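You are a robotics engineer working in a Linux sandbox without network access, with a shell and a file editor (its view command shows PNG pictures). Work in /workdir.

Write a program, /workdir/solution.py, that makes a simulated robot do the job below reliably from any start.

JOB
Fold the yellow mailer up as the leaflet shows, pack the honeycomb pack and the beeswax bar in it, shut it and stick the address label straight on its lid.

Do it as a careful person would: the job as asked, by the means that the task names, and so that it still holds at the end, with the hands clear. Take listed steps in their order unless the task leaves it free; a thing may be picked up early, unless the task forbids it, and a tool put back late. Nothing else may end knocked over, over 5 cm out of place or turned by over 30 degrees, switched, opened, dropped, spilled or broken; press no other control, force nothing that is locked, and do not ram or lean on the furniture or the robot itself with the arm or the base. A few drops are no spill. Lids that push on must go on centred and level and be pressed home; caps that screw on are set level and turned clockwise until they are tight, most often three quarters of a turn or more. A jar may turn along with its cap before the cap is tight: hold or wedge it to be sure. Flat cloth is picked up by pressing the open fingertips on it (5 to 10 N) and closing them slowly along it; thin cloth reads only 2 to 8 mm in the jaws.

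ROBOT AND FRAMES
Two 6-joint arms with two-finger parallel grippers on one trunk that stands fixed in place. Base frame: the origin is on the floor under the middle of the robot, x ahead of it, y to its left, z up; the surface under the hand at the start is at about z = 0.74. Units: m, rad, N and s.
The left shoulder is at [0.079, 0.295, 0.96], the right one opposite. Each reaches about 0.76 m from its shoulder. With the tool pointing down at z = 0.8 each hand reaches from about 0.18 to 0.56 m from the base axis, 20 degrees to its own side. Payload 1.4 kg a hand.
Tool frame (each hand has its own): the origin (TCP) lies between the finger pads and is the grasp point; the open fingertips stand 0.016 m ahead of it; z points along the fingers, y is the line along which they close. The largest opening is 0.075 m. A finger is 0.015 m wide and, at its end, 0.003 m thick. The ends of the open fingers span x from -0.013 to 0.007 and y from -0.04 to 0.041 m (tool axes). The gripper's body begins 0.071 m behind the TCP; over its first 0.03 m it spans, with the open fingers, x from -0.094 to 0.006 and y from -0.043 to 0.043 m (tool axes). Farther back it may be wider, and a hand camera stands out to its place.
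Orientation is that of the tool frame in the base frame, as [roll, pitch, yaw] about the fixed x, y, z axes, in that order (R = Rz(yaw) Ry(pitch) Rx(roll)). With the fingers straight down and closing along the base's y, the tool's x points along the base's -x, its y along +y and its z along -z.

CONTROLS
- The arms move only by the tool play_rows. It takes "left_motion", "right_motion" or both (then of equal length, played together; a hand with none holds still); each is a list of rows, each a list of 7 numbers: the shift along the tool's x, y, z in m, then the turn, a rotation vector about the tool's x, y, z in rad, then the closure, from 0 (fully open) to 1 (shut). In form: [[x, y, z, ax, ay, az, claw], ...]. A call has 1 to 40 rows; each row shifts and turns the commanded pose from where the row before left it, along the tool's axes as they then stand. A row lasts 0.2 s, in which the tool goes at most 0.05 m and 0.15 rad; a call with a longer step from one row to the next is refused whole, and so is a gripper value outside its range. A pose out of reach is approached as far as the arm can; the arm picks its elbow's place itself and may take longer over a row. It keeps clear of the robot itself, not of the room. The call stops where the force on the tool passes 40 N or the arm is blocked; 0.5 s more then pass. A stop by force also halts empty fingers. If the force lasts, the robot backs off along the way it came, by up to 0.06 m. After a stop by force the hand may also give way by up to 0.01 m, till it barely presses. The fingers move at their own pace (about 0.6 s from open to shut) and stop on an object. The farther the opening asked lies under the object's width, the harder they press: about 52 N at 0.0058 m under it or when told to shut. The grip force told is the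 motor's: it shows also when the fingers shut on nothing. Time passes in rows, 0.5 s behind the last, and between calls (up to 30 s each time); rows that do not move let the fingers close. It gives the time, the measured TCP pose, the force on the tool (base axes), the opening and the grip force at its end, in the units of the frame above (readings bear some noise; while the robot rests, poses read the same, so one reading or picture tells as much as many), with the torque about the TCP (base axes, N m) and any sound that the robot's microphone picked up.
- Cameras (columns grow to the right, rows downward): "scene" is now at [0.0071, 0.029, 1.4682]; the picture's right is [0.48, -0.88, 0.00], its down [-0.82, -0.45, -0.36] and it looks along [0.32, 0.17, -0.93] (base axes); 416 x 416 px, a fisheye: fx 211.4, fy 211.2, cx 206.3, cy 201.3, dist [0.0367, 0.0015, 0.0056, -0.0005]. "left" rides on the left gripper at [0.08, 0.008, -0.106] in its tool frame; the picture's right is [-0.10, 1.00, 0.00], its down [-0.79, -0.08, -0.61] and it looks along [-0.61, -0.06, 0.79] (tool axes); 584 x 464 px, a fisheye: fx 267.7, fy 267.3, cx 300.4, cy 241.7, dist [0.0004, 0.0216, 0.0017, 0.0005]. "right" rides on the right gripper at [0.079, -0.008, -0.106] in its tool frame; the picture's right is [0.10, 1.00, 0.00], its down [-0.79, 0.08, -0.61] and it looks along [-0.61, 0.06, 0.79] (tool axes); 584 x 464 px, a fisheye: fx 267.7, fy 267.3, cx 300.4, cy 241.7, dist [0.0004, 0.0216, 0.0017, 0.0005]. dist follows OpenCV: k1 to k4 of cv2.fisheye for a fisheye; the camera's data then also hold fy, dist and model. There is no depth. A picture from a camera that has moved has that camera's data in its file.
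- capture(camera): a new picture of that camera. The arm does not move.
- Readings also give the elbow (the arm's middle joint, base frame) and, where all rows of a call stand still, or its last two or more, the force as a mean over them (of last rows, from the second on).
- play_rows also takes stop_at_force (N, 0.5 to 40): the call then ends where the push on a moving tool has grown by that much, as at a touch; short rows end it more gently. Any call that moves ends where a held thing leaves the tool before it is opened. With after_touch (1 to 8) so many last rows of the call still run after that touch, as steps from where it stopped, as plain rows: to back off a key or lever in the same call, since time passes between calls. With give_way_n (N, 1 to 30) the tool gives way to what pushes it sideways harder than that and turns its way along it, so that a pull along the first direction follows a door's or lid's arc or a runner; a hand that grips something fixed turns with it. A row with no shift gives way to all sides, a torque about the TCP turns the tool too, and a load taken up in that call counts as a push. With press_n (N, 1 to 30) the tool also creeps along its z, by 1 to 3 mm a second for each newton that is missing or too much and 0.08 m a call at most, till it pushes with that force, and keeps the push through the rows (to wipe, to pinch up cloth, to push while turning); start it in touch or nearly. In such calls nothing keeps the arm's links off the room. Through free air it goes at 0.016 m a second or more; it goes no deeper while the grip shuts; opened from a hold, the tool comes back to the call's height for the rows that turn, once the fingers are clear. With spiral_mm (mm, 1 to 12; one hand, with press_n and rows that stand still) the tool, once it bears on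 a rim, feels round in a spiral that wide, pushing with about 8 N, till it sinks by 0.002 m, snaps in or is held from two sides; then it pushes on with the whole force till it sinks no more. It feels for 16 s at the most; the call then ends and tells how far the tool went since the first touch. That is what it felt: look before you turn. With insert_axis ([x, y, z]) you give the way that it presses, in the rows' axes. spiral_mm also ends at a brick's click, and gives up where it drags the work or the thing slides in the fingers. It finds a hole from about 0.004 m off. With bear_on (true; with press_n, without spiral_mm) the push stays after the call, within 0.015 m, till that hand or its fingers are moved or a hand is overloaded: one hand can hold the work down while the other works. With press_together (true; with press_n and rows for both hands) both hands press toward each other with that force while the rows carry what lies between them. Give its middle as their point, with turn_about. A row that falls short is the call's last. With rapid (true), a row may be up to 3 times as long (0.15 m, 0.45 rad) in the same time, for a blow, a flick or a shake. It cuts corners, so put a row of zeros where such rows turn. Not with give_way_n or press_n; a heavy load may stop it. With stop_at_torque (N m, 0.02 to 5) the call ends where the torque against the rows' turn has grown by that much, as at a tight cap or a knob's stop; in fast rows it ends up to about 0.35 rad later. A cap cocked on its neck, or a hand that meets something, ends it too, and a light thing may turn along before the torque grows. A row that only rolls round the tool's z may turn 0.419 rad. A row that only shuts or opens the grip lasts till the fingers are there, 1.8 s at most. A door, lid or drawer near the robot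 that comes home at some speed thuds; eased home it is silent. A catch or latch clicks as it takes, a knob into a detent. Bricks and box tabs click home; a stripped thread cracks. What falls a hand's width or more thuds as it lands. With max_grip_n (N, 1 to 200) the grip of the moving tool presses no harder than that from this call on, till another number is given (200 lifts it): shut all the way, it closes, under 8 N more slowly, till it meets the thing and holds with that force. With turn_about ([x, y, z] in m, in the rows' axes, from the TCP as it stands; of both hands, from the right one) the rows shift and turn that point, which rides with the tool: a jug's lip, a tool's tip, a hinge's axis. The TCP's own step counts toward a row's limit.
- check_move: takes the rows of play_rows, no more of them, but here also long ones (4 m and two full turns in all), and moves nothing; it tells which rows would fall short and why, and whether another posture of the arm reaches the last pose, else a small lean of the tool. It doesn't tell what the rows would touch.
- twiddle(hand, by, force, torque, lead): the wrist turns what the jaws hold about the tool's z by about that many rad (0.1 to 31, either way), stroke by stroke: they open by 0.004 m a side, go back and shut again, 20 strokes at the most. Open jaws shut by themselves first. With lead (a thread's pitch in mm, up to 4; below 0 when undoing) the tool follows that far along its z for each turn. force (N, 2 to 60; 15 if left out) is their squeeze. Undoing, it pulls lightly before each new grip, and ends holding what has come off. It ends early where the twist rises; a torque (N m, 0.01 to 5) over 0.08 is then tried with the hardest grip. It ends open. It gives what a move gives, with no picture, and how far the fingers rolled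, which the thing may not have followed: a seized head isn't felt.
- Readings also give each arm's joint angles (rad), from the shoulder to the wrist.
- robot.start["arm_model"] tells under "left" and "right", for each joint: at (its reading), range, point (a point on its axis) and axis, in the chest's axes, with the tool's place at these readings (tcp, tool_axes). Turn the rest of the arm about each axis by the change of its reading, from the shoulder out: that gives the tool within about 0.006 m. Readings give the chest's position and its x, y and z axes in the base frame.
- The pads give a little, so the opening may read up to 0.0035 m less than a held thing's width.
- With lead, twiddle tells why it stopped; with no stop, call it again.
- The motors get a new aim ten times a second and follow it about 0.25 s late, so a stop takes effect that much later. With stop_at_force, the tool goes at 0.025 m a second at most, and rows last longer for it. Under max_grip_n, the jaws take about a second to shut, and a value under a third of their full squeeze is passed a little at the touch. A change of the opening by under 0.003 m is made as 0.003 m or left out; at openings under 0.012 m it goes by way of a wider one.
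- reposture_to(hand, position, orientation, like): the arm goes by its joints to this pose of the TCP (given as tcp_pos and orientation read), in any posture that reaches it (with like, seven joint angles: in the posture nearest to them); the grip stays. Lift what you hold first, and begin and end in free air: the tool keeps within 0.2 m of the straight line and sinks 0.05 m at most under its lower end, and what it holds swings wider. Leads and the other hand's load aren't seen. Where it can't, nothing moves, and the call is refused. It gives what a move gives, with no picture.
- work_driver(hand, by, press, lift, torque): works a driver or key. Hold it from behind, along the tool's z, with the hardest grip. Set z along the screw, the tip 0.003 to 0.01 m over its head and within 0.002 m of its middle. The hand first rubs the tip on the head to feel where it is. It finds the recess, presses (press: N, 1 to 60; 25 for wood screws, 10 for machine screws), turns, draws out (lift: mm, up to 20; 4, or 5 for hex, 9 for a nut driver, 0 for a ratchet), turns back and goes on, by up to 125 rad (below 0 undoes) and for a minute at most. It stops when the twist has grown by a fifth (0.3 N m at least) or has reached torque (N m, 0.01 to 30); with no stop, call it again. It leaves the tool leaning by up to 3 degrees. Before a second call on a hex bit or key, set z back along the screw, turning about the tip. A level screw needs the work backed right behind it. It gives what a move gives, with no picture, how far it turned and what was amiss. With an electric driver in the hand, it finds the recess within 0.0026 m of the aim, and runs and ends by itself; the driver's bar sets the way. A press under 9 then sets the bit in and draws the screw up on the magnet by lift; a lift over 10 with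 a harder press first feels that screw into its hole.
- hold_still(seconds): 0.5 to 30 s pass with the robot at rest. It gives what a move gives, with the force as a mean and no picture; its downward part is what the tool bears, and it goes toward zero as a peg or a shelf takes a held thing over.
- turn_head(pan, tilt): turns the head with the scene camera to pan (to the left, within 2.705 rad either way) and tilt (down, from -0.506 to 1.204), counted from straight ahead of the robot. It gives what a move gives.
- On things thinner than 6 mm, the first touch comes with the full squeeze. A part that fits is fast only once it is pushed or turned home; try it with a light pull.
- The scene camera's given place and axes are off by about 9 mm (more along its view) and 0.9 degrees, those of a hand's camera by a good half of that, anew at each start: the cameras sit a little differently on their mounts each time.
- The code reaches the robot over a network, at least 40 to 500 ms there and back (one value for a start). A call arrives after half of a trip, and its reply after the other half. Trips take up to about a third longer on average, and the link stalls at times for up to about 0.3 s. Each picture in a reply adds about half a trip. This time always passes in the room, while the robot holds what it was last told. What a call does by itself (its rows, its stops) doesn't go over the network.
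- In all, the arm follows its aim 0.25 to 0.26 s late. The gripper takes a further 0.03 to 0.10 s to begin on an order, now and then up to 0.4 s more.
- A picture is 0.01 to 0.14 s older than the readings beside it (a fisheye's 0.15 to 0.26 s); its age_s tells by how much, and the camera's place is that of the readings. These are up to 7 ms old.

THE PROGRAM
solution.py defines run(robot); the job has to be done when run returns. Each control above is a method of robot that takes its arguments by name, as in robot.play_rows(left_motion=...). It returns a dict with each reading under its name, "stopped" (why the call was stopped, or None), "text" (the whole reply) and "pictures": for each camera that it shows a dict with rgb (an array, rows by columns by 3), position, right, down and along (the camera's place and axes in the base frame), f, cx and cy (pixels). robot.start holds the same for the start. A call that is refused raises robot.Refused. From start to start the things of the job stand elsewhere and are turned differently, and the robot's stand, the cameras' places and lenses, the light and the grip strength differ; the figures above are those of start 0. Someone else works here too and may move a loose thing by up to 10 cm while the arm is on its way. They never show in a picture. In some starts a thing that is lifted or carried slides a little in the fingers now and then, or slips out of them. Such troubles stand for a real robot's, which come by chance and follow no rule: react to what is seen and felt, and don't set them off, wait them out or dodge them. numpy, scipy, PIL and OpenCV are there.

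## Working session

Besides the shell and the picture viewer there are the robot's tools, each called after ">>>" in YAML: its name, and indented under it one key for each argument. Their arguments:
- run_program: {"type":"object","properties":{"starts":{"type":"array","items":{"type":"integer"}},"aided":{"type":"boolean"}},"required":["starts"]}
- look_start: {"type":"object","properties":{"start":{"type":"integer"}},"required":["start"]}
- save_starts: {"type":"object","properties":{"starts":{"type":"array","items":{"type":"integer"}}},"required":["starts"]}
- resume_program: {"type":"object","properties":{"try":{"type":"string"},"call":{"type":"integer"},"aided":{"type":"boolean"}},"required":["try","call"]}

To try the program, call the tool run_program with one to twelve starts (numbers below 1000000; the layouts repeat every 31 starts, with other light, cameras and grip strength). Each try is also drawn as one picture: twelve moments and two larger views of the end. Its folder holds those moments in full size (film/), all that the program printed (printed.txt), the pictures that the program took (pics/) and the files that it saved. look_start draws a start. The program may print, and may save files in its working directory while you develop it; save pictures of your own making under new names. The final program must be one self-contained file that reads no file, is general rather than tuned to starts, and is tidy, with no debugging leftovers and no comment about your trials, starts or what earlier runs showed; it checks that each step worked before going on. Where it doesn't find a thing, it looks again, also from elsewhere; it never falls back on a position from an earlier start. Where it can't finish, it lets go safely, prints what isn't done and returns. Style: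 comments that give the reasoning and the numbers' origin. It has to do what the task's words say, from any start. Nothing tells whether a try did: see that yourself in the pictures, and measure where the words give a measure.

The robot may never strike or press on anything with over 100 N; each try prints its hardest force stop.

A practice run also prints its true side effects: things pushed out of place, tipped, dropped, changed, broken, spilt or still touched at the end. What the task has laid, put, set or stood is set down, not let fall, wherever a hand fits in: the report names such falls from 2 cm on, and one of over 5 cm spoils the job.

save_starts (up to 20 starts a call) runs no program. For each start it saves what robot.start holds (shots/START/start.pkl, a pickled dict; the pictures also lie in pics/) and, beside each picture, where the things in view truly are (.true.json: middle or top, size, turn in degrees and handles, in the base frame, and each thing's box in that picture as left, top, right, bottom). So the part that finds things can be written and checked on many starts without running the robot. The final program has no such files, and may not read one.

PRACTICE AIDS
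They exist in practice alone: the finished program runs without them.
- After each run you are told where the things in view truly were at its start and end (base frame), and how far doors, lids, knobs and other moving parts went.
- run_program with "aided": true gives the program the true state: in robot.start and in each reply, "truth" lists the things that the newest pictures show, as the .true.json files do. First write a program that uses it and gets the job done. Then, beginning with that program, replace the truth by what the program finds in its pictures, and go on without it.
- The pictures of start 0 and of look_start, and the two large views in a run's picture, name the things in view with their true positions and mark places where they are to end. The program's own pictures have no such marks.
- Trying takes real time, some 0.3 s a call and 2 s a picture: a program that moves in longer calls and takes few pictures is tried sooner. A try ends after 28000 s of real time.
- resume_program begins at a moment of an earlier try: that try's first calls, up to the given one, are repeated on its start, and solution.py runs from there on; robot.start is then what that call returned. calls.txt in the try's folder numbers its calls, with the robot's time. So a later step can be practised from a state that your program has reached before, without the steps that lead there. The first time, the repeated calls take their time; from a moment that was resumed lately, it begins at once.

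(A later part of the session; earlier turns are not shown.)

>>> run_program:
  starts: [1012,1013,1014,1015,1016,1017,1018,1019,1020,1021,1022,1031]
  aided: false

```text
start 1012: the program ran to its end; ended at 1429 s after 582 calls; force stops 0; side effects: none; picture: runs/071_start1012/film.png
truly, at the start (base frame, m): yellow mailer middle [0.507, 0.085, 0.741], turned 99.0 degrees; honeycomb pack middle [0.49, 0.371, 0.753], turned -87.0 degrees; yellow mailer inside top [0.503, 0.084, 0.743], turned 99.0 degrees; beeswax bar middle [0.361, 0.342, 0.75], turned -29.0 degrees; address label middle [0.471, -0.224, 0.815], turned -101.0 degrees; yellow mailer right lid wing middle [0.317, 0.166, 0.741], turned to 0.0 degrees (shut 90.0, open 0.0); yellow mailer left lid wing middle [0.35, -0.049, 0.741], turned to 0.0 degrees (shut 90.0, open 0.0); yellow mailer right back ear middle [0.403, 0.192, 0.741], turned to 0.0 degrees (shut 90.0, open 0.0); yellow mailer tuck flap middle [0.253, 0.046, 0.741], turned to -0.0 degrees (shut 90.0, open 0.0); yellow mailer lid middle [0.334, 0.059, 0.741], turned to -0.0 degrees (shut 90.0, open 0.0); yellow mailer right wall top middle [0.483, 0.243, 0.741], turned to 0.0 degrees (shut 90.0, open 0.0); yellow mailer right inner wall middle [0.478, 0.274, 0.741], turned to 0.0 degrees (shut 90.0, open 0.0); yellow mailer right outer wall middle [0.488, 0.211, 0.741], turned to -0.0 degrees (shut 90.0, open 0.0); yellow mailer left back ear middle [0.439, -0.048, 0.741], turned to 0.0 degrees (shut 90.0, open 0.0); yellow mailer back wall middle [0.42, 0.072, 0.741], turned to -0.0 degrees (shut 90.0, open 0.0); yellow mailer right front ear middle [0.574, 0.218, 0.741], turned to -0.0 degrees (shut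 90.0, open 0.0)
truly, at the end (base frame, m): yellow mailer middle [0.396, 0.063, 0.741], turned -49.0 degrees; address label middle [0.415, 0.046, 0.799], turned -50.0 degrees; yellow mailer left wall top middle [0.334, 0.135, 0.799], turned to 91.0 degrees (shut 90.0, open 0.0); yellow mailer left outer wall middle [0.332, 0.138, 0.771], turned to 89.5 degrees (shut 90.0, open 0.0)
truly, parts that move: yellow mailer right lid wing turns from 90 (shut) to 0 (open) degrees: 0 at the start, 0 to 164.7 on the way, 95.8 at the end; yellow mailer left lid wing turns from 90 (shut) to 0 (open) degrees: 0 at the start, 0 to 165.8 on the way, 96.4 at the end; yellow mailer right back ear turns from 90 (shut) to 0 (open) degrees: 0 at the start, 0 to 153.1 on the way, 89.5 at the end; yellow mailer tuck flap turns from 90 (shut) to 0 (open) degrees: -0 at the start, -0 to 119.4 on the way, 88.6 at the end; yellow mailer lid turns from 90 (shut) to 0 (open) degrees: -0 at the start, -1.1 to 91.2 on the way, 91.2 at the end; yellow mailer right wall top turns from 90 (shut) to 0 (open) degrees: 0 at the start, -0.9 to 99.3 on the way, 92.6 at the end; yellow mailer right inner wall turns from 90 (shut) to 0 (open) degrees: 0 at the start, -0.9 to 108.8 on the way, 86.7 at the end; yellow mailer right outer wall turns from 90 (shut) to 0 (open) degrees: -0 at the start, -0 to 90.5 on the way, 89.5 at the end
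The mailer is folded, packed, shut and labelled.

start 1013: the program ran to its end; ended at 1187 s after 559 calls; force stops 0; side effects: none; picture: runs/071_start1013/film.png
truly, at the start (base frame, m): yellow mailer middle [0.435, -0.075, 0.741], turned -101.0 degrees; honeycomb pack middle [0.483, 0.292, 0.753], turned -90.0 degrees; yellow mailer inside top [0.439, -0.076, 0.743], turned -101.0 degrees; beeswax bar middle [0.278, 0.114, 0.75], turned -138.0 degrees; address label middle [0.519, -0.327, 0.815], turned -96.0 degrees; yellow mailer left front ear middle [0.371, 0.06, 0.741], turned to -0.0 degrees (shut 90.0, open 0.0); yellow mailer right front ear middle [0.327, -0.178, 0.741], turned to -0.0 degrees (shut 90.0, open 0.0); yellow mailer left wall top middle [0.464, 0.082, 0.741], turned to 0.0 degrees (shut 90.0, open 0.0); yellow mailer left inner wall middle [0.47, 0.114, 0.741], turned to 0.0 degrees (shut 90.0, open 0.0); yellow mailer left outer wall middle [0.458, 0.05, 0.741], turned to -0.0 degrees (shut 90.0, open 0.0); yellow mailer front wall middle [0.348, -0.059, 0.741], turned to 0.0 degrees (shut 90.0, open 0.0); yellow mailer right outer wall middle [0.411, -0.2, 0.741], turned to -0.0 degrees (shut 90.0, open 0.0); yellow mailer right wall top middle [0.405, -0.232, 0.741], turned to 0.0 degrees (shut 90.0, open 0.0); yellow mailer right inner wall middle [0.4, -0.263, 0.741], turned to 0.0 degrees (shut 90.0, open 0.0); yellow mailer left back ear middle [0.542, 0.028, 0.741], turned to 0.0 degrees (shut 90.0, open 0.0); yellow mailer right back ear middle [0.498, -0.21, 0.741], turned to 0.0 degrees (shut 90.0, open 0.0)
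truly, at the end (base frame, m): yellow mailer middle [0.39, 0.077, 0.741], turned -48.0 degrees; address label middle [0.402, 0.06, 0.799], turned -47.0 degrees; suction nozzle middle [0.4, 0.816, 0.765], turned -90.0 degrees; label feeder middle [0.562, -0.332, 0.777], turned -95.0 degrees; yellow mailer left wall top middle [0.326, 0.147, 0.8], turned to 90.3 degrees (shut 90.0, open 0.0); yellow mailer left outer wall middle [0.324, 0.15, 0.771], turned to 89.5 degrees (shut 90.0, open 0.0)
truly, parts that move: yellow mailer left front ear turns from 90 (shut) to 0 (open) degrees: -0 at the start, -22.1 to 155.4 on the way, 89.6 at the end; yellow mailer right front ear turns from 90 (shut) to 0 (open) degrees: -0 at the start, -22.1 to 155.2 on the way, 89.6 at the end; yellow mailer left wall top turns from 90 (shut) to 0 (open) degrees: 0 at the start, -0.1 to 98.6 on the way, 90.3 at the end; yellow mailer left inner wall turns from 90 (shut) to 0 (open) degrees: 0 at the start, 0 to 111.6 on the way, 89 at the end; yellow mailer left outer wall turns from 90 (shut) to 0 (open) degrees: -0 at the start, -0 to 90.4 on the way, 89.5 at the end; yellow mailer front wall turns from 90 (shut) to 0 (open) degrees: 0 at the start, 0 to 144.2 on the way, 89.3 at the end; yellow mailer right outer wall turns from 90 (shut) to 0 (open) degrees: -0 at the start, -0 to 90.5 on the way, 89.5 at the end; yellow mailer right wall top turns from 90 (shut) to 0 (open) degrees: 0 at the start, -0.7 to 98.7 on the way, 87.4 at the end
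Trying again: a thing has slipped out of the fingers
The mailer is folded, packed, shut and labelled.

start 1014: the program ran to its end; ended at 1234 s after 537 calls; force stops 0; side effects: none; picture: runs/071_start1014/film.png
truly, at the start (base frame, m): yellow mailer middle [0.352, 0.092, 0.741], turned -83.0 degrees; honeycomb pack middle [0.294, 0.401, 0.753], turned -153.0 degrees; yellow mailer inside top [0.356, 0.092, 0.743], turned -83.0 degrees; beeswax bar middle [0.447, 0.405, 0.75], turned 180.0 degrees; address label middle [0.337, -0.225, 0.815], turned -120.0 degrees; yellow mailer right front ear middle [0.28, -0.038, 0.741], turned to -0.0 degrees (shut 90.0, open 0.0); yellow mailer right outer wall middle [0.366, -0.035, 0.741], turned to -0.0 degrees (shut 90.0, open 0.0); yellow mailer front wall middle [0.265, 0.082, 0.741], turned to 0.0 degrees (shut 90.0, open 0.0); yellow mailer right wall top middle [0.37, -0.067, 0.741], turned to 0.0 degrees (shut 90.0, open 0.0); yellow mailer right inner wall middle [0.374, -0.099, 0.741], turned to 0.0 degrees (shut 90.0, open 0.0); yellow mailer right back ear middle [0.452, -0.019, 0.741], turned to 0.0 degrees (shut 90.0, open 0.0); yellow mailer left inner wall middle [0.33, 0.282, 0.741], turned to 0.0 degrees (shut 90.0, open 0.0); yellow mailer left wall top middle [0.334, 0.251, 0.741], turned to 0.0 degrees (shut 90.0, open 0.0); yellow mailer left front ear middle [0.252, 0.202, 0.741], turned to -0.0 degrees (shut 90.0, open 0.0); yellow mailer left outer wall middle [0.337, 0.218, 0.741], turned to -0.0 degrees (shut 90.0, open 0.0); yellow mailer back wall middle [0.439, 0.102, 0.741], turned to -0.0 degrees (shut 90.0, open 0.0)
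truly, at the end (base frame, m): yellow mailer middle [0.396, 0.068, 0.741], turned -48.0 degrees; address label middle [0.41, 0.052, 0.799], turned -48.0 degrees; label feeder middle [0.374, -0.247, 0.777], turned -120.0 degrees; fuel cartridge middle [0.43, -0.85, 0.805], turned -90.0 degrees; yellow mailer left wall top middle [0.332, 0.139, 0.8], turned to 89.4 degrees (shut 90.0, open 0.0); yellow mailer left outer wall middle [0.33, 0.141, 0.771], turned to 89.5 degrees (shut 90.0, open 0.0)
truly, parts that move: yellow mailer right front ear turns from 90 (shut) to 0 (open) degrees: -0 at the start, -16.9 to 155.8 on the way, 89.7 at the end; yellow mailer right outer wall turns from 90 (shut) to 0 (open) degrees: -0 at the start, -0 to 90.5 on the way, 89.5 at the end; yellow mailer front wall turns from 90 (shut) to 0 (open) degrees: 0 at the start, 0 to 142.3 on the way, 89.4 at the end; yellow mailer right wall top turns from 90 (shut) to 0 (open) degrees: 0 at the start, 0 to 99.3 on the way, 93.2 at the end; yellow mailer right inner wall turns from 90 (shut) to 0 (open) degrees: 0 at the start, 0 to 109 on the way, 86 at the end; yellow mailer right back ear turns from 90 (shut) to 0 (open) degrees: 0 at the start, 0 to 154.7 on the way, 89.5 at the end; yellow mailer left inner wall turns from 90 (shut) to 0 (open) degrees: 0 at the start, 0 to 103.1 on the way, 89.8 at the end; yellow mailer left wall top turns from 90 (shut) to 0 (open) degrees: 0 at the start, 0 to 98.8 on the way, 89.4 at the end
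Trying again: the bar is not where it was
The mailer is folded, packed, shut and labelled.

start 1015: the program ran to its end; ended at 1149 s after 517 calls; force stops 0; side effects: none; picture: runs/071_start1015/film.png
truly, at the start (base frame, m): yellow mailer middle [0.359, -0.011, 0.741], turned -89.0 degrees; honeycomb pack middle [0.346, 0.441, 0.753], turned -119.0 degrees; yellow mailer inside top [0.363, -0.011, 0.743], turned -89.0 degrees; beeswax bar middle [0.333, 0.31, 0.75], turned 158.0 degrees; address label middle [0.385, -0.328, 0.815], turned -125.0 degrees; yellow mailer left inner wall middle [0.357, 0.18, 0.741], turned to 0.0 degrees (shut 90.0, open 0.0); yellow mailer left wall top middle [0.358, 0.148, 0.741], turned to 0.0 degrees (shut 90.0, open 0.0); yellow mailer left outer wall middle [0.358, 0.116, 0.741], turned to -0.0 degrees (shut 90.0, open 0.0); label feeder middle [0.421, -0.353, 0.777], turned -125.0 degrees; yellow mailer left front ear middle [0.271, 0.109, 0.741], turned to -0.0 degrees (shut 90.0, open 0.0); yellow mailer left back ear middle [0.445, 0.111, 0.741], turned to 0.0 degrees (shut 90.0, open 0.0); yellow mailer left lid wing middle [0.534, 0.099, 0.741], turned to 0.0 degrees (shut 90.0, open 0.0); yellow mailer front wall middle [0.271, -0.012, 0.741], turned to 0.0 degrees (shut 90.0, open 0.0); yellow mailer right inner wall middle [0.361, -0.203, 0.741], turned to 0.0 degrees (shut 90.0, open 0.0); yellow mailer back wall middle [0.447, -0.01, 0.741], turned to -0.0 degrees (shut 90.0, open 0.0); yellow mailer right wall top middle [0.361, -0.171, 0.741], turned to 0.0 degrees (shut 90.0, open 0.0)
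truly, at the end (base frame, m): yellow mailer middle [0.391, 0.074, 0.741], turned -48.0 degrees; address label middle [0.402, 0.056, 0.799], turned -49.0 degrees; label feeder middle [0.421, -0.353, 0.777], turned -125.0 degrees; yellow mailer left wall top middle [0.327, 0.145, 0.799], turned to 92.4 degrees (shut 90.0, open 0.0); yellow mailer left outer wall middle [0.325, 0.147, 0.771], turned to 89.5 degrees (shut 90.0, open 0.0)
truly, parts that move: yellow mailer left inner wall turns from 90 (shut) to 0 (open) degrees: 0 at the start, 0 to 109.5 on the way, 86.9 at the end; yellow mailer left wall top turns from 90 (shut) to 0 (open) degrees: 0 at the start, 0 to 98.9 on the way, 92.4 at the end; yellow mailer left outer wall turns from 90 (shut) to 0 (open) degrees: -0 at the start, -0 to 90.4 on the way, 89.5 at the end; yellow mailer left front ear turns from 90 (shut) to 0 (open) degrees: -0 at the start, -27.2 to 155.6 on the way, 89.6 at the end; yellow mailer left back ear turns from 90 (shut) to 0 (open) degrees: 0 at the start, 0 to 152.9 on the way, 89.5 at the end; yellow mailer left lid wing turns from 90 (shut) to 0 (open) degrees: 0 at the start, 0 to 164.3 on the way, 95.4 at the end; yellow mailer front wall turns from 90 (shut) to 0 (open) degrees: 0 at the start, 0 to 146.1 on the way, 89.3 at the end; yellow mailer right inner wall turns from 90 (shut) to 0 (open) degrees: 0 at the start, -0.5 to 107.7 on the way, 90.3 at the end
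The mailer is folded, packed, shut and labelled.

start 1016: the program ran to its end; ended at 1290 s after 574 calls; force stops 0; side effects: none; picture: runs/071_start1016/film.png
truly, at the start (base frame, m): yellow mailer middle [0.442, 0.078, 0.741], turned -147.0 degrees; honeycomb pack middle [0.434, 0.303, 0.753], turned -24.0 degrees; yellow mailer inside top [0.444, 0.074, 0.743], turned -147.0 degrees; beeswax bar middle [0.332, 0.305, 0.75], turned -105.0 degrees; address label middle [0.518, -0.302, 0.815], turned -61.0 degrees; yellow mailer right inner wall middle [0.281, -0.026, 0.741], turned to 0.0 degrees (shut 90.0, open 0.0); yellow mailer right wall top middle [0.308, -0.009, 0.741], turned to 0.0 degrees (shut 90.0, open 0.0); yellow mailer right outer wall middle [0.335, 0.009, 0.741], turned to -0.0 degrees (shut 90.0, open 0.0); yellow mailer right back ear middle [0.387, -0.061, 0.741], turned to 0.0 degrees (shut 90.0, open 0.0); yellow mailer right front ear middle [0.294, 0.085, 0.741], turned to -0.0 degrees (shut 90.0, open 0.0); yellow mailer front wall middle [0.395, 0.151, 0.741], turned to 0.0 degrees (shut 90.0, open 0.0); yellow mailer right lid wing middle [0.446, -0.129, 0.741], turned to 0.0 degrees (shut 90.0, open 0.0); yellow mailer left front ear middle [0.497, 0.216, 0.741], turned to -0.0 degrees (shut 90.0, open 0.0); yellow mailer back wall middle [0.49, 0.003, 0.741], turned to -0.0 degrees (shut 90.0, open 0.0); yellow mailer lid middle [0.536, -0.069, 0.741], turned to -0.0 degrees (shut 90.0, open 0.0); yellow mailer left outer wall middle [0.55, 0.146, 0.741], turned to -0.0 degrees (shut 90.0, open 0.0)
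truly, at the end (base frame, m): yellow mailer middle [0.391, 0.072, 0.741], turned -48.0 degrees; address label middle [0.409, 0.054, 0.799], turned -49.0 degrees; yellow mailer left wall top middle [0.327, 0.143, 0.8], turned to 90.4 degrees (shut 90.0, open 0.0); yellow mailer left outer wall middle [0.325, 0.145, 0.771], turned to 89.5 degrees (shut 90.0, open 0.0)
truly, parts that move: yellow mailer right inner wall turns from 90 (shut) to 0 (open) degrees: 0 at the start, 0 to 110.7 on the way, 86.1 at the end; yellow mailer right wall top turns from 90 (shut) to 0 (open) degrees: 0 at the start, -0.1 to 99.1 on the way, 93.2 at the end; yellow mailer right outer wall turns from 90 (shut) to 0 (open) degrees: -0 at the start, -0 to 90.5 on the way, 89.5 at the end; yellow mailer right back ear turns from 90 (shut) to 0 (open) degrees: 0 at the start, 0 to 157.8 on the way, 90 at the end; yellow mailer right front ear turns from 90 (shut) to 0 (open) degrees: -0 at the start, -22.4 to 155.9 on the way, 89.8 at the end; yellow mailer front wall turns from 90 (shut) to 0 (open) degrees: 0 at the start, 0 to 144.4 on the way, 89.3 at the end; yellow mailer right lid wing turns from 90 (shut) to 0 (open) degrees: 0 at the start, 0 to 166.6 on the way, 96.8 at the end; yellow mailer left front ear turns from 90 (shut) to 0 (open) degrees: -0 at the start, -22.4 to 155.4 on the way, 89.6 at the end
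Trying again: the bar is not where it was
The mailer is folded, packed, shut and labelled.

start 1017: the program ran to its end; ended at 1333 s after 534 calls; force stops 0; side effects: none; picture: runs/071_start1017/film.png
truly, at the start (base frame, m): yellow mailer middle [0.448, 0.128, 0.741], turned 95.0 degrees; honeycomb pack middle [0.441, 0.42, 0.753], turned -107.0 degrees; yellow mailer inside top [0.444, 0.128, 0.743], turned 95.0 degrees; beeswax bar middle [0.585, 0.376, 0.75], turned 16.0 degrees; address label middle [0.482, -0.247, 0.815], turned -115.0 degrees; yellow mailer left lid wing middle [0.282, 0.006, 0.741], turned to 0.0 degrees (shut 90.0, open 0.0); yellow mailer left back ear middle [0.371, 0.0, 0.741], turned to 0.0 degrees (shut 90.0, open 0.0); yellow mailer lid middle [0.274, 0.114, 0.741], turned to -0.0 degrees (shut 90.0, open 0.0); yellow mailer tuck flap middle [0.192, 0.107, 0.741], turned to -0.0 degrees (shut 90.0, open 0.0); yellow mailer back wall middle [0.36, 0.121, 0.741], turned to -0.0 degrees (shut 90.0, open 0.0); yellow mailer left wall top middle [0.461, -0.031, 0.741], turned to 0.0 degrees (shut 90.0, open 0.0); yellow mailer left inner wall middle [0.464, -0.063, 0.741], turned to 0.0 degrees (shut 90.0, open 0.0); yellow mailer left outer wall middle [0.458, 0.001, 0.741], turned to -0.0 degrees (shut 90.0, open 0.0); yellow mailer right lid wing middle [0.264, 0.222, 0.741], turned to 0.0 degrees (shut 90.0, open 0.0); yellow mailer left front ear middle [0.544, 0.015, 0.741], turned to -0.0 degrees (shut 90.0, open 0.0); yellow mailer right back ear middle [0.352, 0.242, 0.741], turned to 0.0 degrees (shut 90.0, open 0.0)
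truly, at the end (base frame, m): yellow mailer middle [0.378, 0.08, 0.741], turned -88.0 degrees; honeycomb pack middle [0.384, 0.051, 0.756], turned -179.0 degrees; yellow mailer inside top [0.382, 0.08, 0.743], turned -88.0 degrees; beeswax bar middle [0.38, 0.12, 0.753], turned 1.0 degrees; address label middle [0.482, -0.247, 0.815], turned -115.0 degrees; label feeder middle [0.521, -0.266, 0.777], turned -115.0 degrees; yellow mailer left wall top middle [0.375, 0.175, 0.799], turned to 93.6 degrees (shut 90.0, open 0.0); yellow mailer left lid wing middle [0.414, 0.166, 0.858], turned to 97.0 degrees (shut 90.0, open 0.0)
truly, parts that move: yellow mailer left lid wing turns from 90 (shut) to 0 (open) degrees: 0 at the start, -0.3 to 166.4 on the way, 97 at the end; yellow mailer left back ear turns from 90 (shut) to 0 (open) degrees: 0 at the start, 0 to 155.6 on the way, 89.5 at the end; yellow mailer lid turns from 90 (shut) to 0 (open) degrees: -0 at the start, -0.4 to 0.2 on the way, -0.4 at the end; yellow mailer tuck flap turns from 90 (shut) to 0 (open) degrees: -0 at the start, -0.1 to 0.5 on the way, -0.1 at the end; yellow mailer back wall turns from 90 (shut) to 0 (open) degrees: -0 at the start, -0.4 to 89.9 on the way, 89.9 at the end; yellow mailer left wall top turns from 90 (shut) to 0 (open) degrees: 0 at the start, -0.2 to 99 on the way, 93.6 at the end; yellow mailer left inner wall turns from 90 (shut) to 0 (open) degrees: 0 at the start, 0 to 110.5 on the way, 85.6 at the end; yellow mailer left outer wall turns from 90 (shut) to 0 (open) degrees: -0 at the start, -0 to 90.4 on the way, 89.5 at the end
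Stopped: the right hand does not find the box's rim. Not done: fold the tuck flap; shut the lid; turn the box for the label; stick the label on.

start 1018: the program ran to its end; ended at 1252 s after 587 calls; force stops 1, the hardest at 40 N; side effects: none; picture: runs/071_start1018/film.png
truly, at the start (base frame, m): yellow mailer middle [0.36, 0.024, 0.741], turned -74.0 degrees; honeycomb pack middle [0.358, 0.409, 0.753], turned 36.0 degrees; yellow mailer inside top [0.363, 0.026, 0.743], turned -74.0 degrees; beeswax bar middle [0.3, 0.302, 0.75], turned 164.0 degrees; address label middle [0.316, -0.281, 0.815], turned -102.0 degrees; yellow mailer front wall middle [0.275, 0.0, 0.741], turned to 0.0 degrees (shut 90.0, open 0.0); yellow mailer right front ear middle [0.31, -0.116, 0.741], turned to -0.0 degrees (shut 90.0, open 0.0); yellow mailer left inner wall middle [0.306, 0.208, 0.741], turned to 0.0 degrees (shut 90.0, open 0.0); yellow mailer left wall top middle [0.315, 0.178, 0.741], turned to 0.0 degrees (shut 90.0, open 0.0); yellow mailer right outer wall middle [0.395, -0.098, 0.741], turned to -0.0 degrees (shut 90.0, open 0.0); yellow mailer left outer wall middle [0.324, 0.147, 0.741], turned to -0.0 degrees (shut 90.0, open 0.0); yellow mailer left front ear middle [0.242, 0.116, 0.741], turned to -0.0 degrees (shut 90.0, open 0.0); yellow mailer left back ear middle [0.409, 0.165, 0.741], turned to 0.0 degrees (shut 90.0, open 0.0); yellow mailer right wall top middle [0.404, -0.129, 0.741], turned to 0.0 degrees (shut 90.0, open 0.0); yellow mailer back wall middle [0.444, 0.049, 0.741], turned to -0.0 degrees (shut 90.0, open 0.0); yellow mailer right inner wall middle [0.413, -0.16, 0.741], turned to 0.0 degrees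 (shut 90.0, open 0.0)
truly, at the end (base frame, m): yellow mailer middle [0.387, 0.061, 0.741], turned -49.0 degrees; address label middle [0.397, 0.045, 0.799], turned -50.0 degrees; label feeder middle [0.358, -0.29, 0.777], turned -102.0 degrees; yellow mailer left wall top middle [0.325, 0.133, 0.8], turned to 89.9 degrees (shut 90.0, open 0.0)
truly, parts that move: yellow mailer front wall turns from 90 (shut) to 0 (open) degrees: 0 at the start, 0 to 145.4 on the way, 89.3 at the end; yellow mailer right front ear turns from 90 (shut) to 0 (open) degrees: -0 at the start, -25.2 to 155 on the way, 89.6 at the end; yellow mailer left inner wall turns from 90 (shut) to 0 (open) degrees: 0 at the start, 0 to 110.3 on the way, 89.4 at the end; yellow mailer left wall top turns from 90 (shut) to 0 (open) degrees: 0 at the start, -0.2 to 99.3 on the way, 89.9 at the end; yellow mailer right outer wall turns from 90 (shut) to 0 (open) degrees: -0 at the start, -0 to 90.4 on the way, 89.5 at the end; yellow mailer left outer wall turns from 90 (shut) to 0 (open) degrees: -0 at the start, -0 to 90.4 on the way, 89.5 at the end; yellow mailer left front ear turns from 90 (shut) to 0 (open) degrees: -0 at the start, -25.2 to 155.4 on the way, 89.6 at the end; yellow mailer left back ear turns from 90 (shut) to 0 (open) degrees: 0 at the start, 0 to 150.9 on the way, 89.5 at the end
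The mailer is folded, packed, shut and labelled.

start 1019: the program ran to its end; ended at 1589 s after 642 calls; force stops 0; side effects: none; picture: runs/071_start1019/film.png
truly, at the start (base frame, m): yellow mailer middle [0.382, 0.02, 0.741], turned 35.0 degrees; honeycomb pack middle [0.395, 0.488, 0.753], turned 27.0 degrees; yellow mailer inside top [0.38, 0.023, 0.743], turned 35.0 degrees; beeswax bar middle [0.509, 0.477, 0.75], turned 52.0 degrees; address label middle [0.312, -0.221, 0.815], turned -92.0 degrees; yellow mailer left back ear middle [0.234, 0.021, 0.741], turned to 0.0 degrees (shut 90.0, open 0.0); yellow mailer left outer wall middle [0.278, -0.054, 0.741], turned to -0.0 degrees (shut 90.0, open 0.0); yellow mailer left wall top middle [0.252, -0.072, 0.741], turned to 0.0 degrees (shut 90.0, open 0.0); yellow mailer left inner wall middle [0.226, -0.091, 0.741], turned to 0.0 degrees (shut 90.0, open 0.0); yellow mailer back wall middle [0.332, 0.092, 0.741], turned to -0.0 degrees (shut 90.0, open 0.0); yellow mailer left lid wing middle [0.193, 0.101, 0.741], turned to 0.0 degrees (shut 90.0, open 0.0); yellow mailer left front ear middle [0.334, -0.121, 0.741], turned to -0.0 degrees (shut 90.0, open 0.0); yellow mailer lid middle [0.282, 0.163, 0.741], turned to -0.0 degrees (shut 90.0, open 0.0); yellow mailer front wall middle [0.433, -0.052, 0.741], turned to 0.0 degrees (shut 90.0, open 0.0); label feeder middle [0.355, -0.223, 0.777], turned -92.0 degrees; yellow mailer right back ear middle [0.431, 0.161, 0.741], turned to 0.0 degrees (shut 90.0, open 0.0)
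truly, at the end (base frame, m): yellow mailer middle [0.387, 0.06, 0.741], turned -50.0 degrees; address label middle [0.395, 0.043, 0.799], turned -51.0 degrees; label feeder middle [0.355, -0.223, 0.777], turned -92.0 degrees; yellow mailer left wall top middle [0.326, 0.133, 0.8], turned to 88.9 degrees (shut 90.0, open 0.0); yellow mailer left outer wall middle [0.323, 0.135, 0.771], turned to 89.5 degrees (shut 90.0, open 0.0)
truly, parts that move: yellow mailer left back ear turns from 90 (shut) to 0 (open) degrees: 0 at the start, 0 to 151.5 on the way, 89.5 at the end; yellow mailer left outer wall turns from 90 (shut) to 0 (open) degrees: -0 at the start, -0 to 90.4 on the way, 89.5 at the end; yellow mailer left wall top turns from 90 (shut) to 0 (open) degrees: 0 at the start, 0 to 97.9 on the way, 88.9 at the end; yellow mailer left inner wall turns from 90 (shut) to 0 (open) degrees: 0 at the start, -0.3 to 108.2 on the way, 90.4 at the end; yellow mailer back wall turns from 90 (shut) to 0 (open) degrees: -0 at the start, -0.6 to 91.3 on the way, 91.1 at the end; yellow mailer left lid wing turns from 90 (shut) to 0 (open) degrees: 0 at the start, 0 to 166.4 on the way, 96.4 at the end; yellow mailer left front ear turns from 90 (shut) to 0 (open) degrees: -0 at the start, -23.7 to 155.2 on the way, 89.6 at the end; yellow mailer lid turns from 90 (shut) to 0 (open) degrees: -0 at the start, -1.4 to 91.2 on the way, 91.2 at the end
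The mailer is folded, packed, shut and labelled.

start 1020: the program ran to its end; ended at 1179 s after 552 calls; force stops 0; side effects: none; picture: runs/071_start1020/film.png
truly, at the start (base frame, m): yellow mailer middle [0.356, 0.121, 0.741], turned -151.0 degrees; honeycomb pack middle [0.351, 0.306, 0.753], turned 11.0 degrees; yellow mailer inside top [0.358, 0.117, 0.743], turned -151.0 degrees; beeswax bar middle [0.464, 0.442, 0.75], turned 25.0 degrees; address label middle [0.511, -0.285, 0.815], turned -106.0 degrees; yellow mailer right back ear middle [0.292, -0.013, 0.741], turned to 0.0 degrees (shut 90.0, open 0.0); yellow mailer right lid wing middle [0.346, -0.085, 0.741], turned to 0.0 degrees (shut 90.0, open 0.0); yellow mailer right wall top middle [0.216, 0.044, 0.741], turned to 0.0 degrees (shut 90.0, open 0.0); yellow mailer right outer wall middle [0.244, 0.059, 0.741], turned to -0.0 degrees (shut 90.0, open 0.0); yellow mailer right inner wall middle [0.188, 0.028, 0.741], turned to 0.0 degrees (shut 90.0, open 0.0); yellow mailer front wall middle [0.313, 0.198, 0.741], turned to 0.0 degrees (shut 90.0, open 0.0); yellow mailer back wall middle [0.398, 0.044, 0.741], turned to -0.0 degrees (shut 90.0, open 0.0); yellow mailer lid middle [0.44, -0.032, 0.741], turned to -0.0 degrees (shut 90.0, open 0.0); yellow mailer left front ear middle [0.42, 0.255, 0.741], turned to -0.0 degrees (shut 90.0, open 0.0); yellow mailer right front ear middle [0.208, 0.139, 0.741], turned to -0.0 degrees (shut 90.0, open 0.0); yellow mailer tuck flap middle [0.48, -0.104, 0.741], turned to -0.0 degrees (shut 90.0, open 0.0)
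truly, at the end (base frame, m): yellow mailer middle [0.392, 0.059, 0.741], turned -47.0 degrees; address label middle [0.407, 0.045, 0.799], turned -48.0 degrees; yellow mailer left wall top middle [0.328, 0.129, 0.799], turned to 93.0 degrees (shut 90.0, open 0.0); yellow mailer left outer wall middle [0.326, 0.131, 0.771], turned to 89.5 degrees (shut 90.0, open 0.0)
truly, parts that move: yellow mailer right back ear turns from 90 (shut) to 0 (open) degrees: 0 at the start, 0 to 154.6 on the way, 89.5 at the end; yellow mailer right lid wing turns from 90 (shut) to 0 (open) degrees: 0 at the start, 0 to 166.6 on the way, 96.6 at the end; yellow mailer right wall top turns from 90 (shut) to 0 (open) degrees: 0 at the start, 0 to 99.2 on the way, 94 at the end; yellow mailer right outer wall turns from 90 (shut) to 0 (open) degrees: -0 at the start, -0 to 90.5 on the way, 89.5 at the end; yellow mailer right inner wall turns from 90 (shut) to 0 (open) degrees: 0 at the start, 0 to 111.1 on the way, 85.3 at the end; yellow mailer front wall turns from 90 (shut) to 0 (open) degrees: 0 at the start, 0 to 145 on the way, 89.3 at the end; yellow mailer back wall turns from 90 (shut) to 0 (open) degrees: -0 at the start, -0.2 to 91.3 on the way, 91 at the end; yellow mailer lid turns from 90 (shut) to 0 (open) degrees: -0 at the start, -1.1 to 91.3 on the way, 91.3 at the end
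The mailer is folded, packed, shut and labelled.

start 1021: the program ran to its end; ended at 1155 s after 542 calls; force stops 0; side effects: none; picture: runs/071_start1021/film.png
truly, at the start (base frame, m): yellow mailer middle [0.415, -0.013, 0.741], turned -30.0 degrees; honeycomb pack middle [0.41, 0.282, 0.753], turned 74.0 degrees; yellow mailer inside top [0.417, -0.009, 0.743], turned -30.0 degrees; beeswax bar middle [0.528, 0.354, 0.75], turned 74.0 degrees; address label middle [0.535, -0.334, 0.815], turned -63.0 degrees; yellow mailer front wall middle [0.371, -0.089, 0.741], turned to 0.0 degrees (shut 90.0, open 0.0); yellow mailer left front ear middle [0.267, -0.027, 0.741], turned to -0.0 degrees (shut 90.0, open 0.0); yellow mailer left outer wall middle [0.305, 0.051, 0.741], turned to -0.0 degrees (shut 90.0, open 0.0); yellow mailer right front ear middle [0.477, -0.148, 0.741], turned to -0.0 degrees (shut 90.0, open 0.0); yellow mailer left wall top middle [0.276, 0.067, 0.741], turned to 0.0 degrees (shut 90.0, open 0.0); yellow mailer left inner wall middle [0.249, 0.083, 0.741], turned to 0.0 degrees (shut 90.0, open 0.0); yellow mailer right outer wall middle [0.526, -0.076, 0.741], turned to -0.0 degrees (shut 90.0, open 0.0); yellow mailer back wall middle [0.459, 0.064, 0.741], turned to -0.0 degrees (shut 90.0, open 0.0); yellow mailer left back ear middle [0.353, 0.123, 0.741], turned to 0.0 degrees (shut 90.0, open 0.0); yellow mailer right wall top middle [0.554, -0.092, 0.741], turned to 0.0 degrees (shut 90.0, open 0.0); yellow mailer right back ear middle [0.563, 0.002, 0.741], turned to 0.0 degrees (shut 90.0, open 0.0)
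truly, at the end (base frame, m): yellow mailer middle [0.395, 0.067, 0.741], turned -48.0 degrees; address label middle [0.408, 0.049, 0.799], turned -49.0 degrees; suction nozzle middle [0.4, 0.816, 0.765], turned -90.0 degrees; yellow mailer left wall top middle [0.331, 0.138, 0.799], turned to 93.1 degrees (shut 90.0, open 0.0); yellow mailer left outer wall middle [0.329, 0.14, 0.771], turned to 89.5 degrees (shut 90.0, open 0.0)
truly, parts that move: yellow mailer front wall turns from 90 (shut) to 0 (open) degrees: 0 at the start, 0 to 142.9 on the way, 89.3 at the end; yellow mailer left front ear turns from 90 (shut) to 0 (open) degrees: -0 at the start, -18.5 to 156.3 on the way, 89.7 at the end; yellow mailer left outer wall turns from 90 (shut) to 0 (open) degrees: -0 at the start, -0 to 90.4 on the way, 89.5 at the end; yellow mailer right front ear turns from 90 (shut) to 0 (open) degrees: -0 at the start, -18.5 to 155.6 on the way, 89.6 at the end; yellow mailer left wall top turns from 90 (shut) to 0 (open) degrees: 0 at the start, 0 to 98.8 on the way, 93.1 at the end; yellow mailer left inner wall turns from 90 (shut) to 0 (open) degrees: 0 at the start, 0 to 111.2 on the way, 86.2 at the end; yellow mailer right outer wall turns from 90 (shut) to 0 (open) degrees: -0 at the start, -0 to 90.4 on the way, 89.5 at the end; yellow mailer back wall turns from 90 (shut) to 0 (open) degrees: -0 at the start, -0 to 91.3 on the way, 91.1 at the end
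Trying again: a thing has slipped out of the fingers
The mailer is folded, packed, shut and labelled.

start 1022: the program ran to its end; ended at 24 s after 18 calls; force stops 0; side effects: none; picture: runs/071_start1022/film.png
truly, at the start (base frame, m): yellow mailer middle [0.51, -0.099, 0.741], turned 74.0 degrees; honeycomb pack middle [0.412, 0.231, 0.753], turned -180.0 degrees; yellow mailer inside top [0.506, -0.098, 0.743], turned 74.0 degrees; beeswax bar middle [0.576, 0.227, 0.75], turned 54.0 degrees; address label middle [0.464, -0.398, 0.815], turned -104.0 degrees; yellow mailer left back ear middle [0.394, -0.192, 0.741], turned to 0.0 degrees (shut 90.0, open 0.0); yellow mailer left lid wing middle [0.311, -0.156, 0.741], turned to 0.0 degrees (shut 90.0, open 0.0); yellow mailer left outer wall middle [0.475, -0.222, 0.741], turned to -0.0 degrees (shut 90.0, open 0.0); yellow mailer left wall top middle [0.466, -0.253, 0.741], turned to 0.0 degrees (shut 90.0, open 0.0); yellow mailer back wall middle [0.425, -0.075, 0.741], turned to -0.0 degrees (shut 90.0, open 0.0); yellow mailer lid middle [0.342, -0.052, 0.741], turned to -0.0 degrees (shut 90.0, open 0.0); yellow mailer left inner wall middle [0.458, -0.284, 0.741], turned to 0.0 degrees (shut 90.0, open 0.0); yellow mailer tuck flap middle [0.263, -0.029, 0.741], turned to -0.0 degrees (shut 90.0, open 0.0); yellow mailer left front ear middle [0.56, -0.239, 0.741], turned to -0.0 degrees (shut 90.0, open 0.0); label feeder middle [0.506, -0.409, 0.777], turned -104.0 degrees; yellow mailer right lid wing middle [0.371, 0.053, 0.741], turned to 0.0 degrees (shut 90.0, open 0.0)
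truly, at the end (base frame, m): yellow mailer middle [0.51, -0.099, 0.741], turned 74.0 degrees; honeycomb pack middle [0.412, 0.231, 0.753], turned -180.0 degrees; yellow mailer inside top [0.506, -0.098, 0.743], turned 74.0 degrees; beeswax bar middle [0.576, 0.227, 0.75], turned 54.0 degrees; address label middle [0.464, -0.398, 0.815], turned -104.0 degrees; label feeder middle [0.506, -0.409, 0.777], turned -104.0 degrees; yellow mailer left inner wall middle [0.458, -0.284, 0.741], turned to 0.0 degrees (shut 90.0, open 0.0); yellow mailer left wall top middle [0.466, -0.253, 0.741], turned to 0.0 degrees (shut 90.0, open 0.0); suction nozzle middle [0.45, 0.816, 0.765], turned -90.0 degrees; yellow mailer left back ear middle [0.394, -0.192, 0.741], turned to 0.0 degrees (shut 90.0, open 0.0); yellow mailer left lid wing middle [0.311, -0.156, 0.741], turned to 0.0 degrees (shut 90.0, open 0.0)
truly, parts that move: yellow mailer left back ear turns from 90 (shut) to 0 (open) degrees: 0 at the start, 0 to 0 on the way, 0 at the end; yellow mailer left lid wing turns from 90 (shut) to 0 (open) degrees: 0 at the start, 0 to 0 on the way, 0 at the end; yellow mailer left outer wall turns from 90 (shut) to 0 (open) degrees: -0 at the start, -0 to -0 on the way, -0 at the end; yellow mailer left wall top turns from 90 (shut) to 0 (open) degrees: 0 at the start, 0 to 0 on the way, 0 at the end; yellow mailer back wall turns from 90 (shut) to 0 (open) degrees: -0 at the start, -0 to -0 on the way, -0 at the end; yellow mailer lid turns from 90 (shut) to 0 (open) degrees: -0 at the start, -0 to -0 on the way, -0 at the end; yellow mailer left inner wall turns from 90 (shut) to 0 (open) degrees: 0 at the start, 0 to 0 on the way, 0 at the end; yellow mailer tuck flap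 turns from 90 (shut) to 0 (open) degrees: -0 at the start, -0 to -0 on the way, -0 at the end
Stopped: the mailer was not found. Not done: find the things; slide the blank into reach; fold the right back ear; fold the front wall; fold the left front ear; fold the left back ear; fold the right front ear; raise the back wall and lock the left side; lock the right side; press the sides home; pack the goods; fold the wings; fold the tuck flap; shut the lid; turn the box for the label; stick the label on.

start 1031: the program ran to its end; ended at 1358 s after 559 calls; force stops 0; side effects: none; picture: runs/071_start1031/film.png
truly, at the start (base frame, m): yellow mailer middle [0.394, 0.112, 0.741], turned 117.0 degrees; honeycomb pack middle [0.553, 0.401, 0.753], turned 6.0 degrees; yellow mailer inside top [0.39, 0.11, 0.743], turned 117.0 degrees; beeswax bar middle [0.4, 0.381, 0.75], turned -61.0 degrees; address label middle [0.326, -0.195, 0.815], turned -73.0 degrees; yellow mailer lid middle [0.238, 0.034, 0.741], turned to -0.0 degrees (shut 90.0, open 0.0); yellow mailer left lid wing middle [0.285, -0.064, 0.741], turned to 0.0 degrees (shut 90.0, open 0.0); yellow mailer back wall middle [0.315, 0.073, 0.741], turned to -0.0 degrees (shut 90.0, open 0.0); yellow mailer tuck flap middle [0.164, -0.003, 0.741], turned to -0.0 degrees (shut 90.0, open 0.0); yellow mailer left back ear middle [0.37, -0.035, 0.741], turned to 0.0 degrees (shut 90.0, open 0.0); yellow mailer right lid wing middle [0.188, 0.13, 0.741], turned to 0.0 degrees (shut 90.0, open 0.0); label feeder middle [0.367, -0.182, 0.777], turned -73.0 degrees; yellow mailer right back ear middle [0.262, 0.181, 0.741], turned to 0.0 degrees (shut 90.0, open 0.0); yellow mailer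 left outer wall middle [0.451, -0.002, 0.741], turned to -0.0 degrees (shut 90.0, open 0.0); yellow mailer left wall top middle [0.465, -0.031, 0.741], turned to 0.0 degrees (shut 90.0, open 0.0); yellow mailer left inner wall middle [0.48, -0.059, 0.741], turned to 0.0 degrees (shut 90.0, open 0.0)
truly, at the end (base frame, m): yellow mailer middle [0.379, 0.067, 0.741], turned -48.0 degrees; address label middle [0.391, 0.052, 0.799], turned -48.0 degrees; label feeder middle [0.367, -0.182, 0.777], turned -73.0 degrees; yellow mailer left wall top middle [0.315, 0.138, 0.8], turned to 90.1 degrees (shut 90.0, open 0.0); yellow mailer left outer wall middle [0.313, 0.141, 0.771], turned to 89.5 degrees (shut 90.0, open 0.0)
truly, parts that move: yellow mailer lid turns from 90 (shut) to 0 (open) degrees: -0 at the start, -1.2 to 91.2 on the way, 91.2 at the end; yellow mailer left lid wing turns from 90 (shut) to 0 (open) degrees: 0 at the start, 0 to 164.8 on the way, 95.9 at the end; yellow mailer back wall turns from 90 (shut) to 0 (open) degrees: -0 at the start, -0.2 to 91.3 on the way, 91.1 at the end; yellow mailer tuck flap turns from 90 (shut) to 0 (open) degrees: -0 at the start, -0.3 to 122.3 on the way, 90.5 at the end; yellow mailer left back ear turns from 90 (shut) to 0 (open) degrees: 0 at the start, 0 to 150.3 on the way, 89.5 at the end; yellow mailer right lid wing turns from 90 (shut) to 0 (open) degrees: 0 at the start, 0 to 164.5 on the way, 95.7 at the end; yellow mailer right back ear turns from 90 (shut) to 0 (open) degrees: 0 at the start, 0 to 152.5 on the way, 89.5 at the end; yellow mailer left outer wall turns from 90 (shut) to 0 (open) degrees: -0 at the start, -0 to 90.4 on the way, 89.5 at the end
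The mailer is folded, packed, shut and labelled.
```

```bash
cd /workdir; ls runs | tail -15; ls runs/071_start1022 runs/071_start1022/pics; cat runs/071_start1022/printed.txt; cat runs/071_start1022/calls.txt | head -40
```

```text
069_start1010
069_start1011
070_start1000
071_start1012
071_start1013
071_start1014
071_start1015
071_start1016
071_start1017
071_start1018
071_start1019
071_start1020
071_start1021
071_start1022
071_start1031
runs/071_start1022:
calls.txt
film
film.png
pics
printed.txt
solution.py

runs/071_start1022/pics:
000_left.json
000_left.png
000_right.json
000_right.png
000_scene.json
000_scene.png
007_scene.json
007_scene.png
010_scene.json
010_scene.png
015_scene.json
015_scene.png
019_scene.json
019_scene.png
Stopped: the mailer was not found. Not done: find the things; slide the blank into reach; fold the right back ear; fold the front wall; fold the left front ear; fold the left back ear; fold the right front ear; raise the back wall and lock the left side; lock the right side; press the sides home; pack the goods; fold the wings; fold the tuck flap; shut the lid; turn the box for the label; stick the label on.
1 0.8 s reposture_to
2 1.7 s reposture_to
3 3.1 s turn_head
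4 5.4 s play_rows
5 8.3 s play_rows
6 8.4 s capture
7 10.9 s turn_head
8 12.0 s hold_still
9 12.2 s capture
10 13.8 s turn_head
11 16.0 s turn_head
12 17.2 s hold_still
13 17.3 s capture
14 18.9 s turn_head
15 20.9 s turn_head
16 22.0 s hold_still
17 22.2 s capture
18 23.6 s turn_head
```

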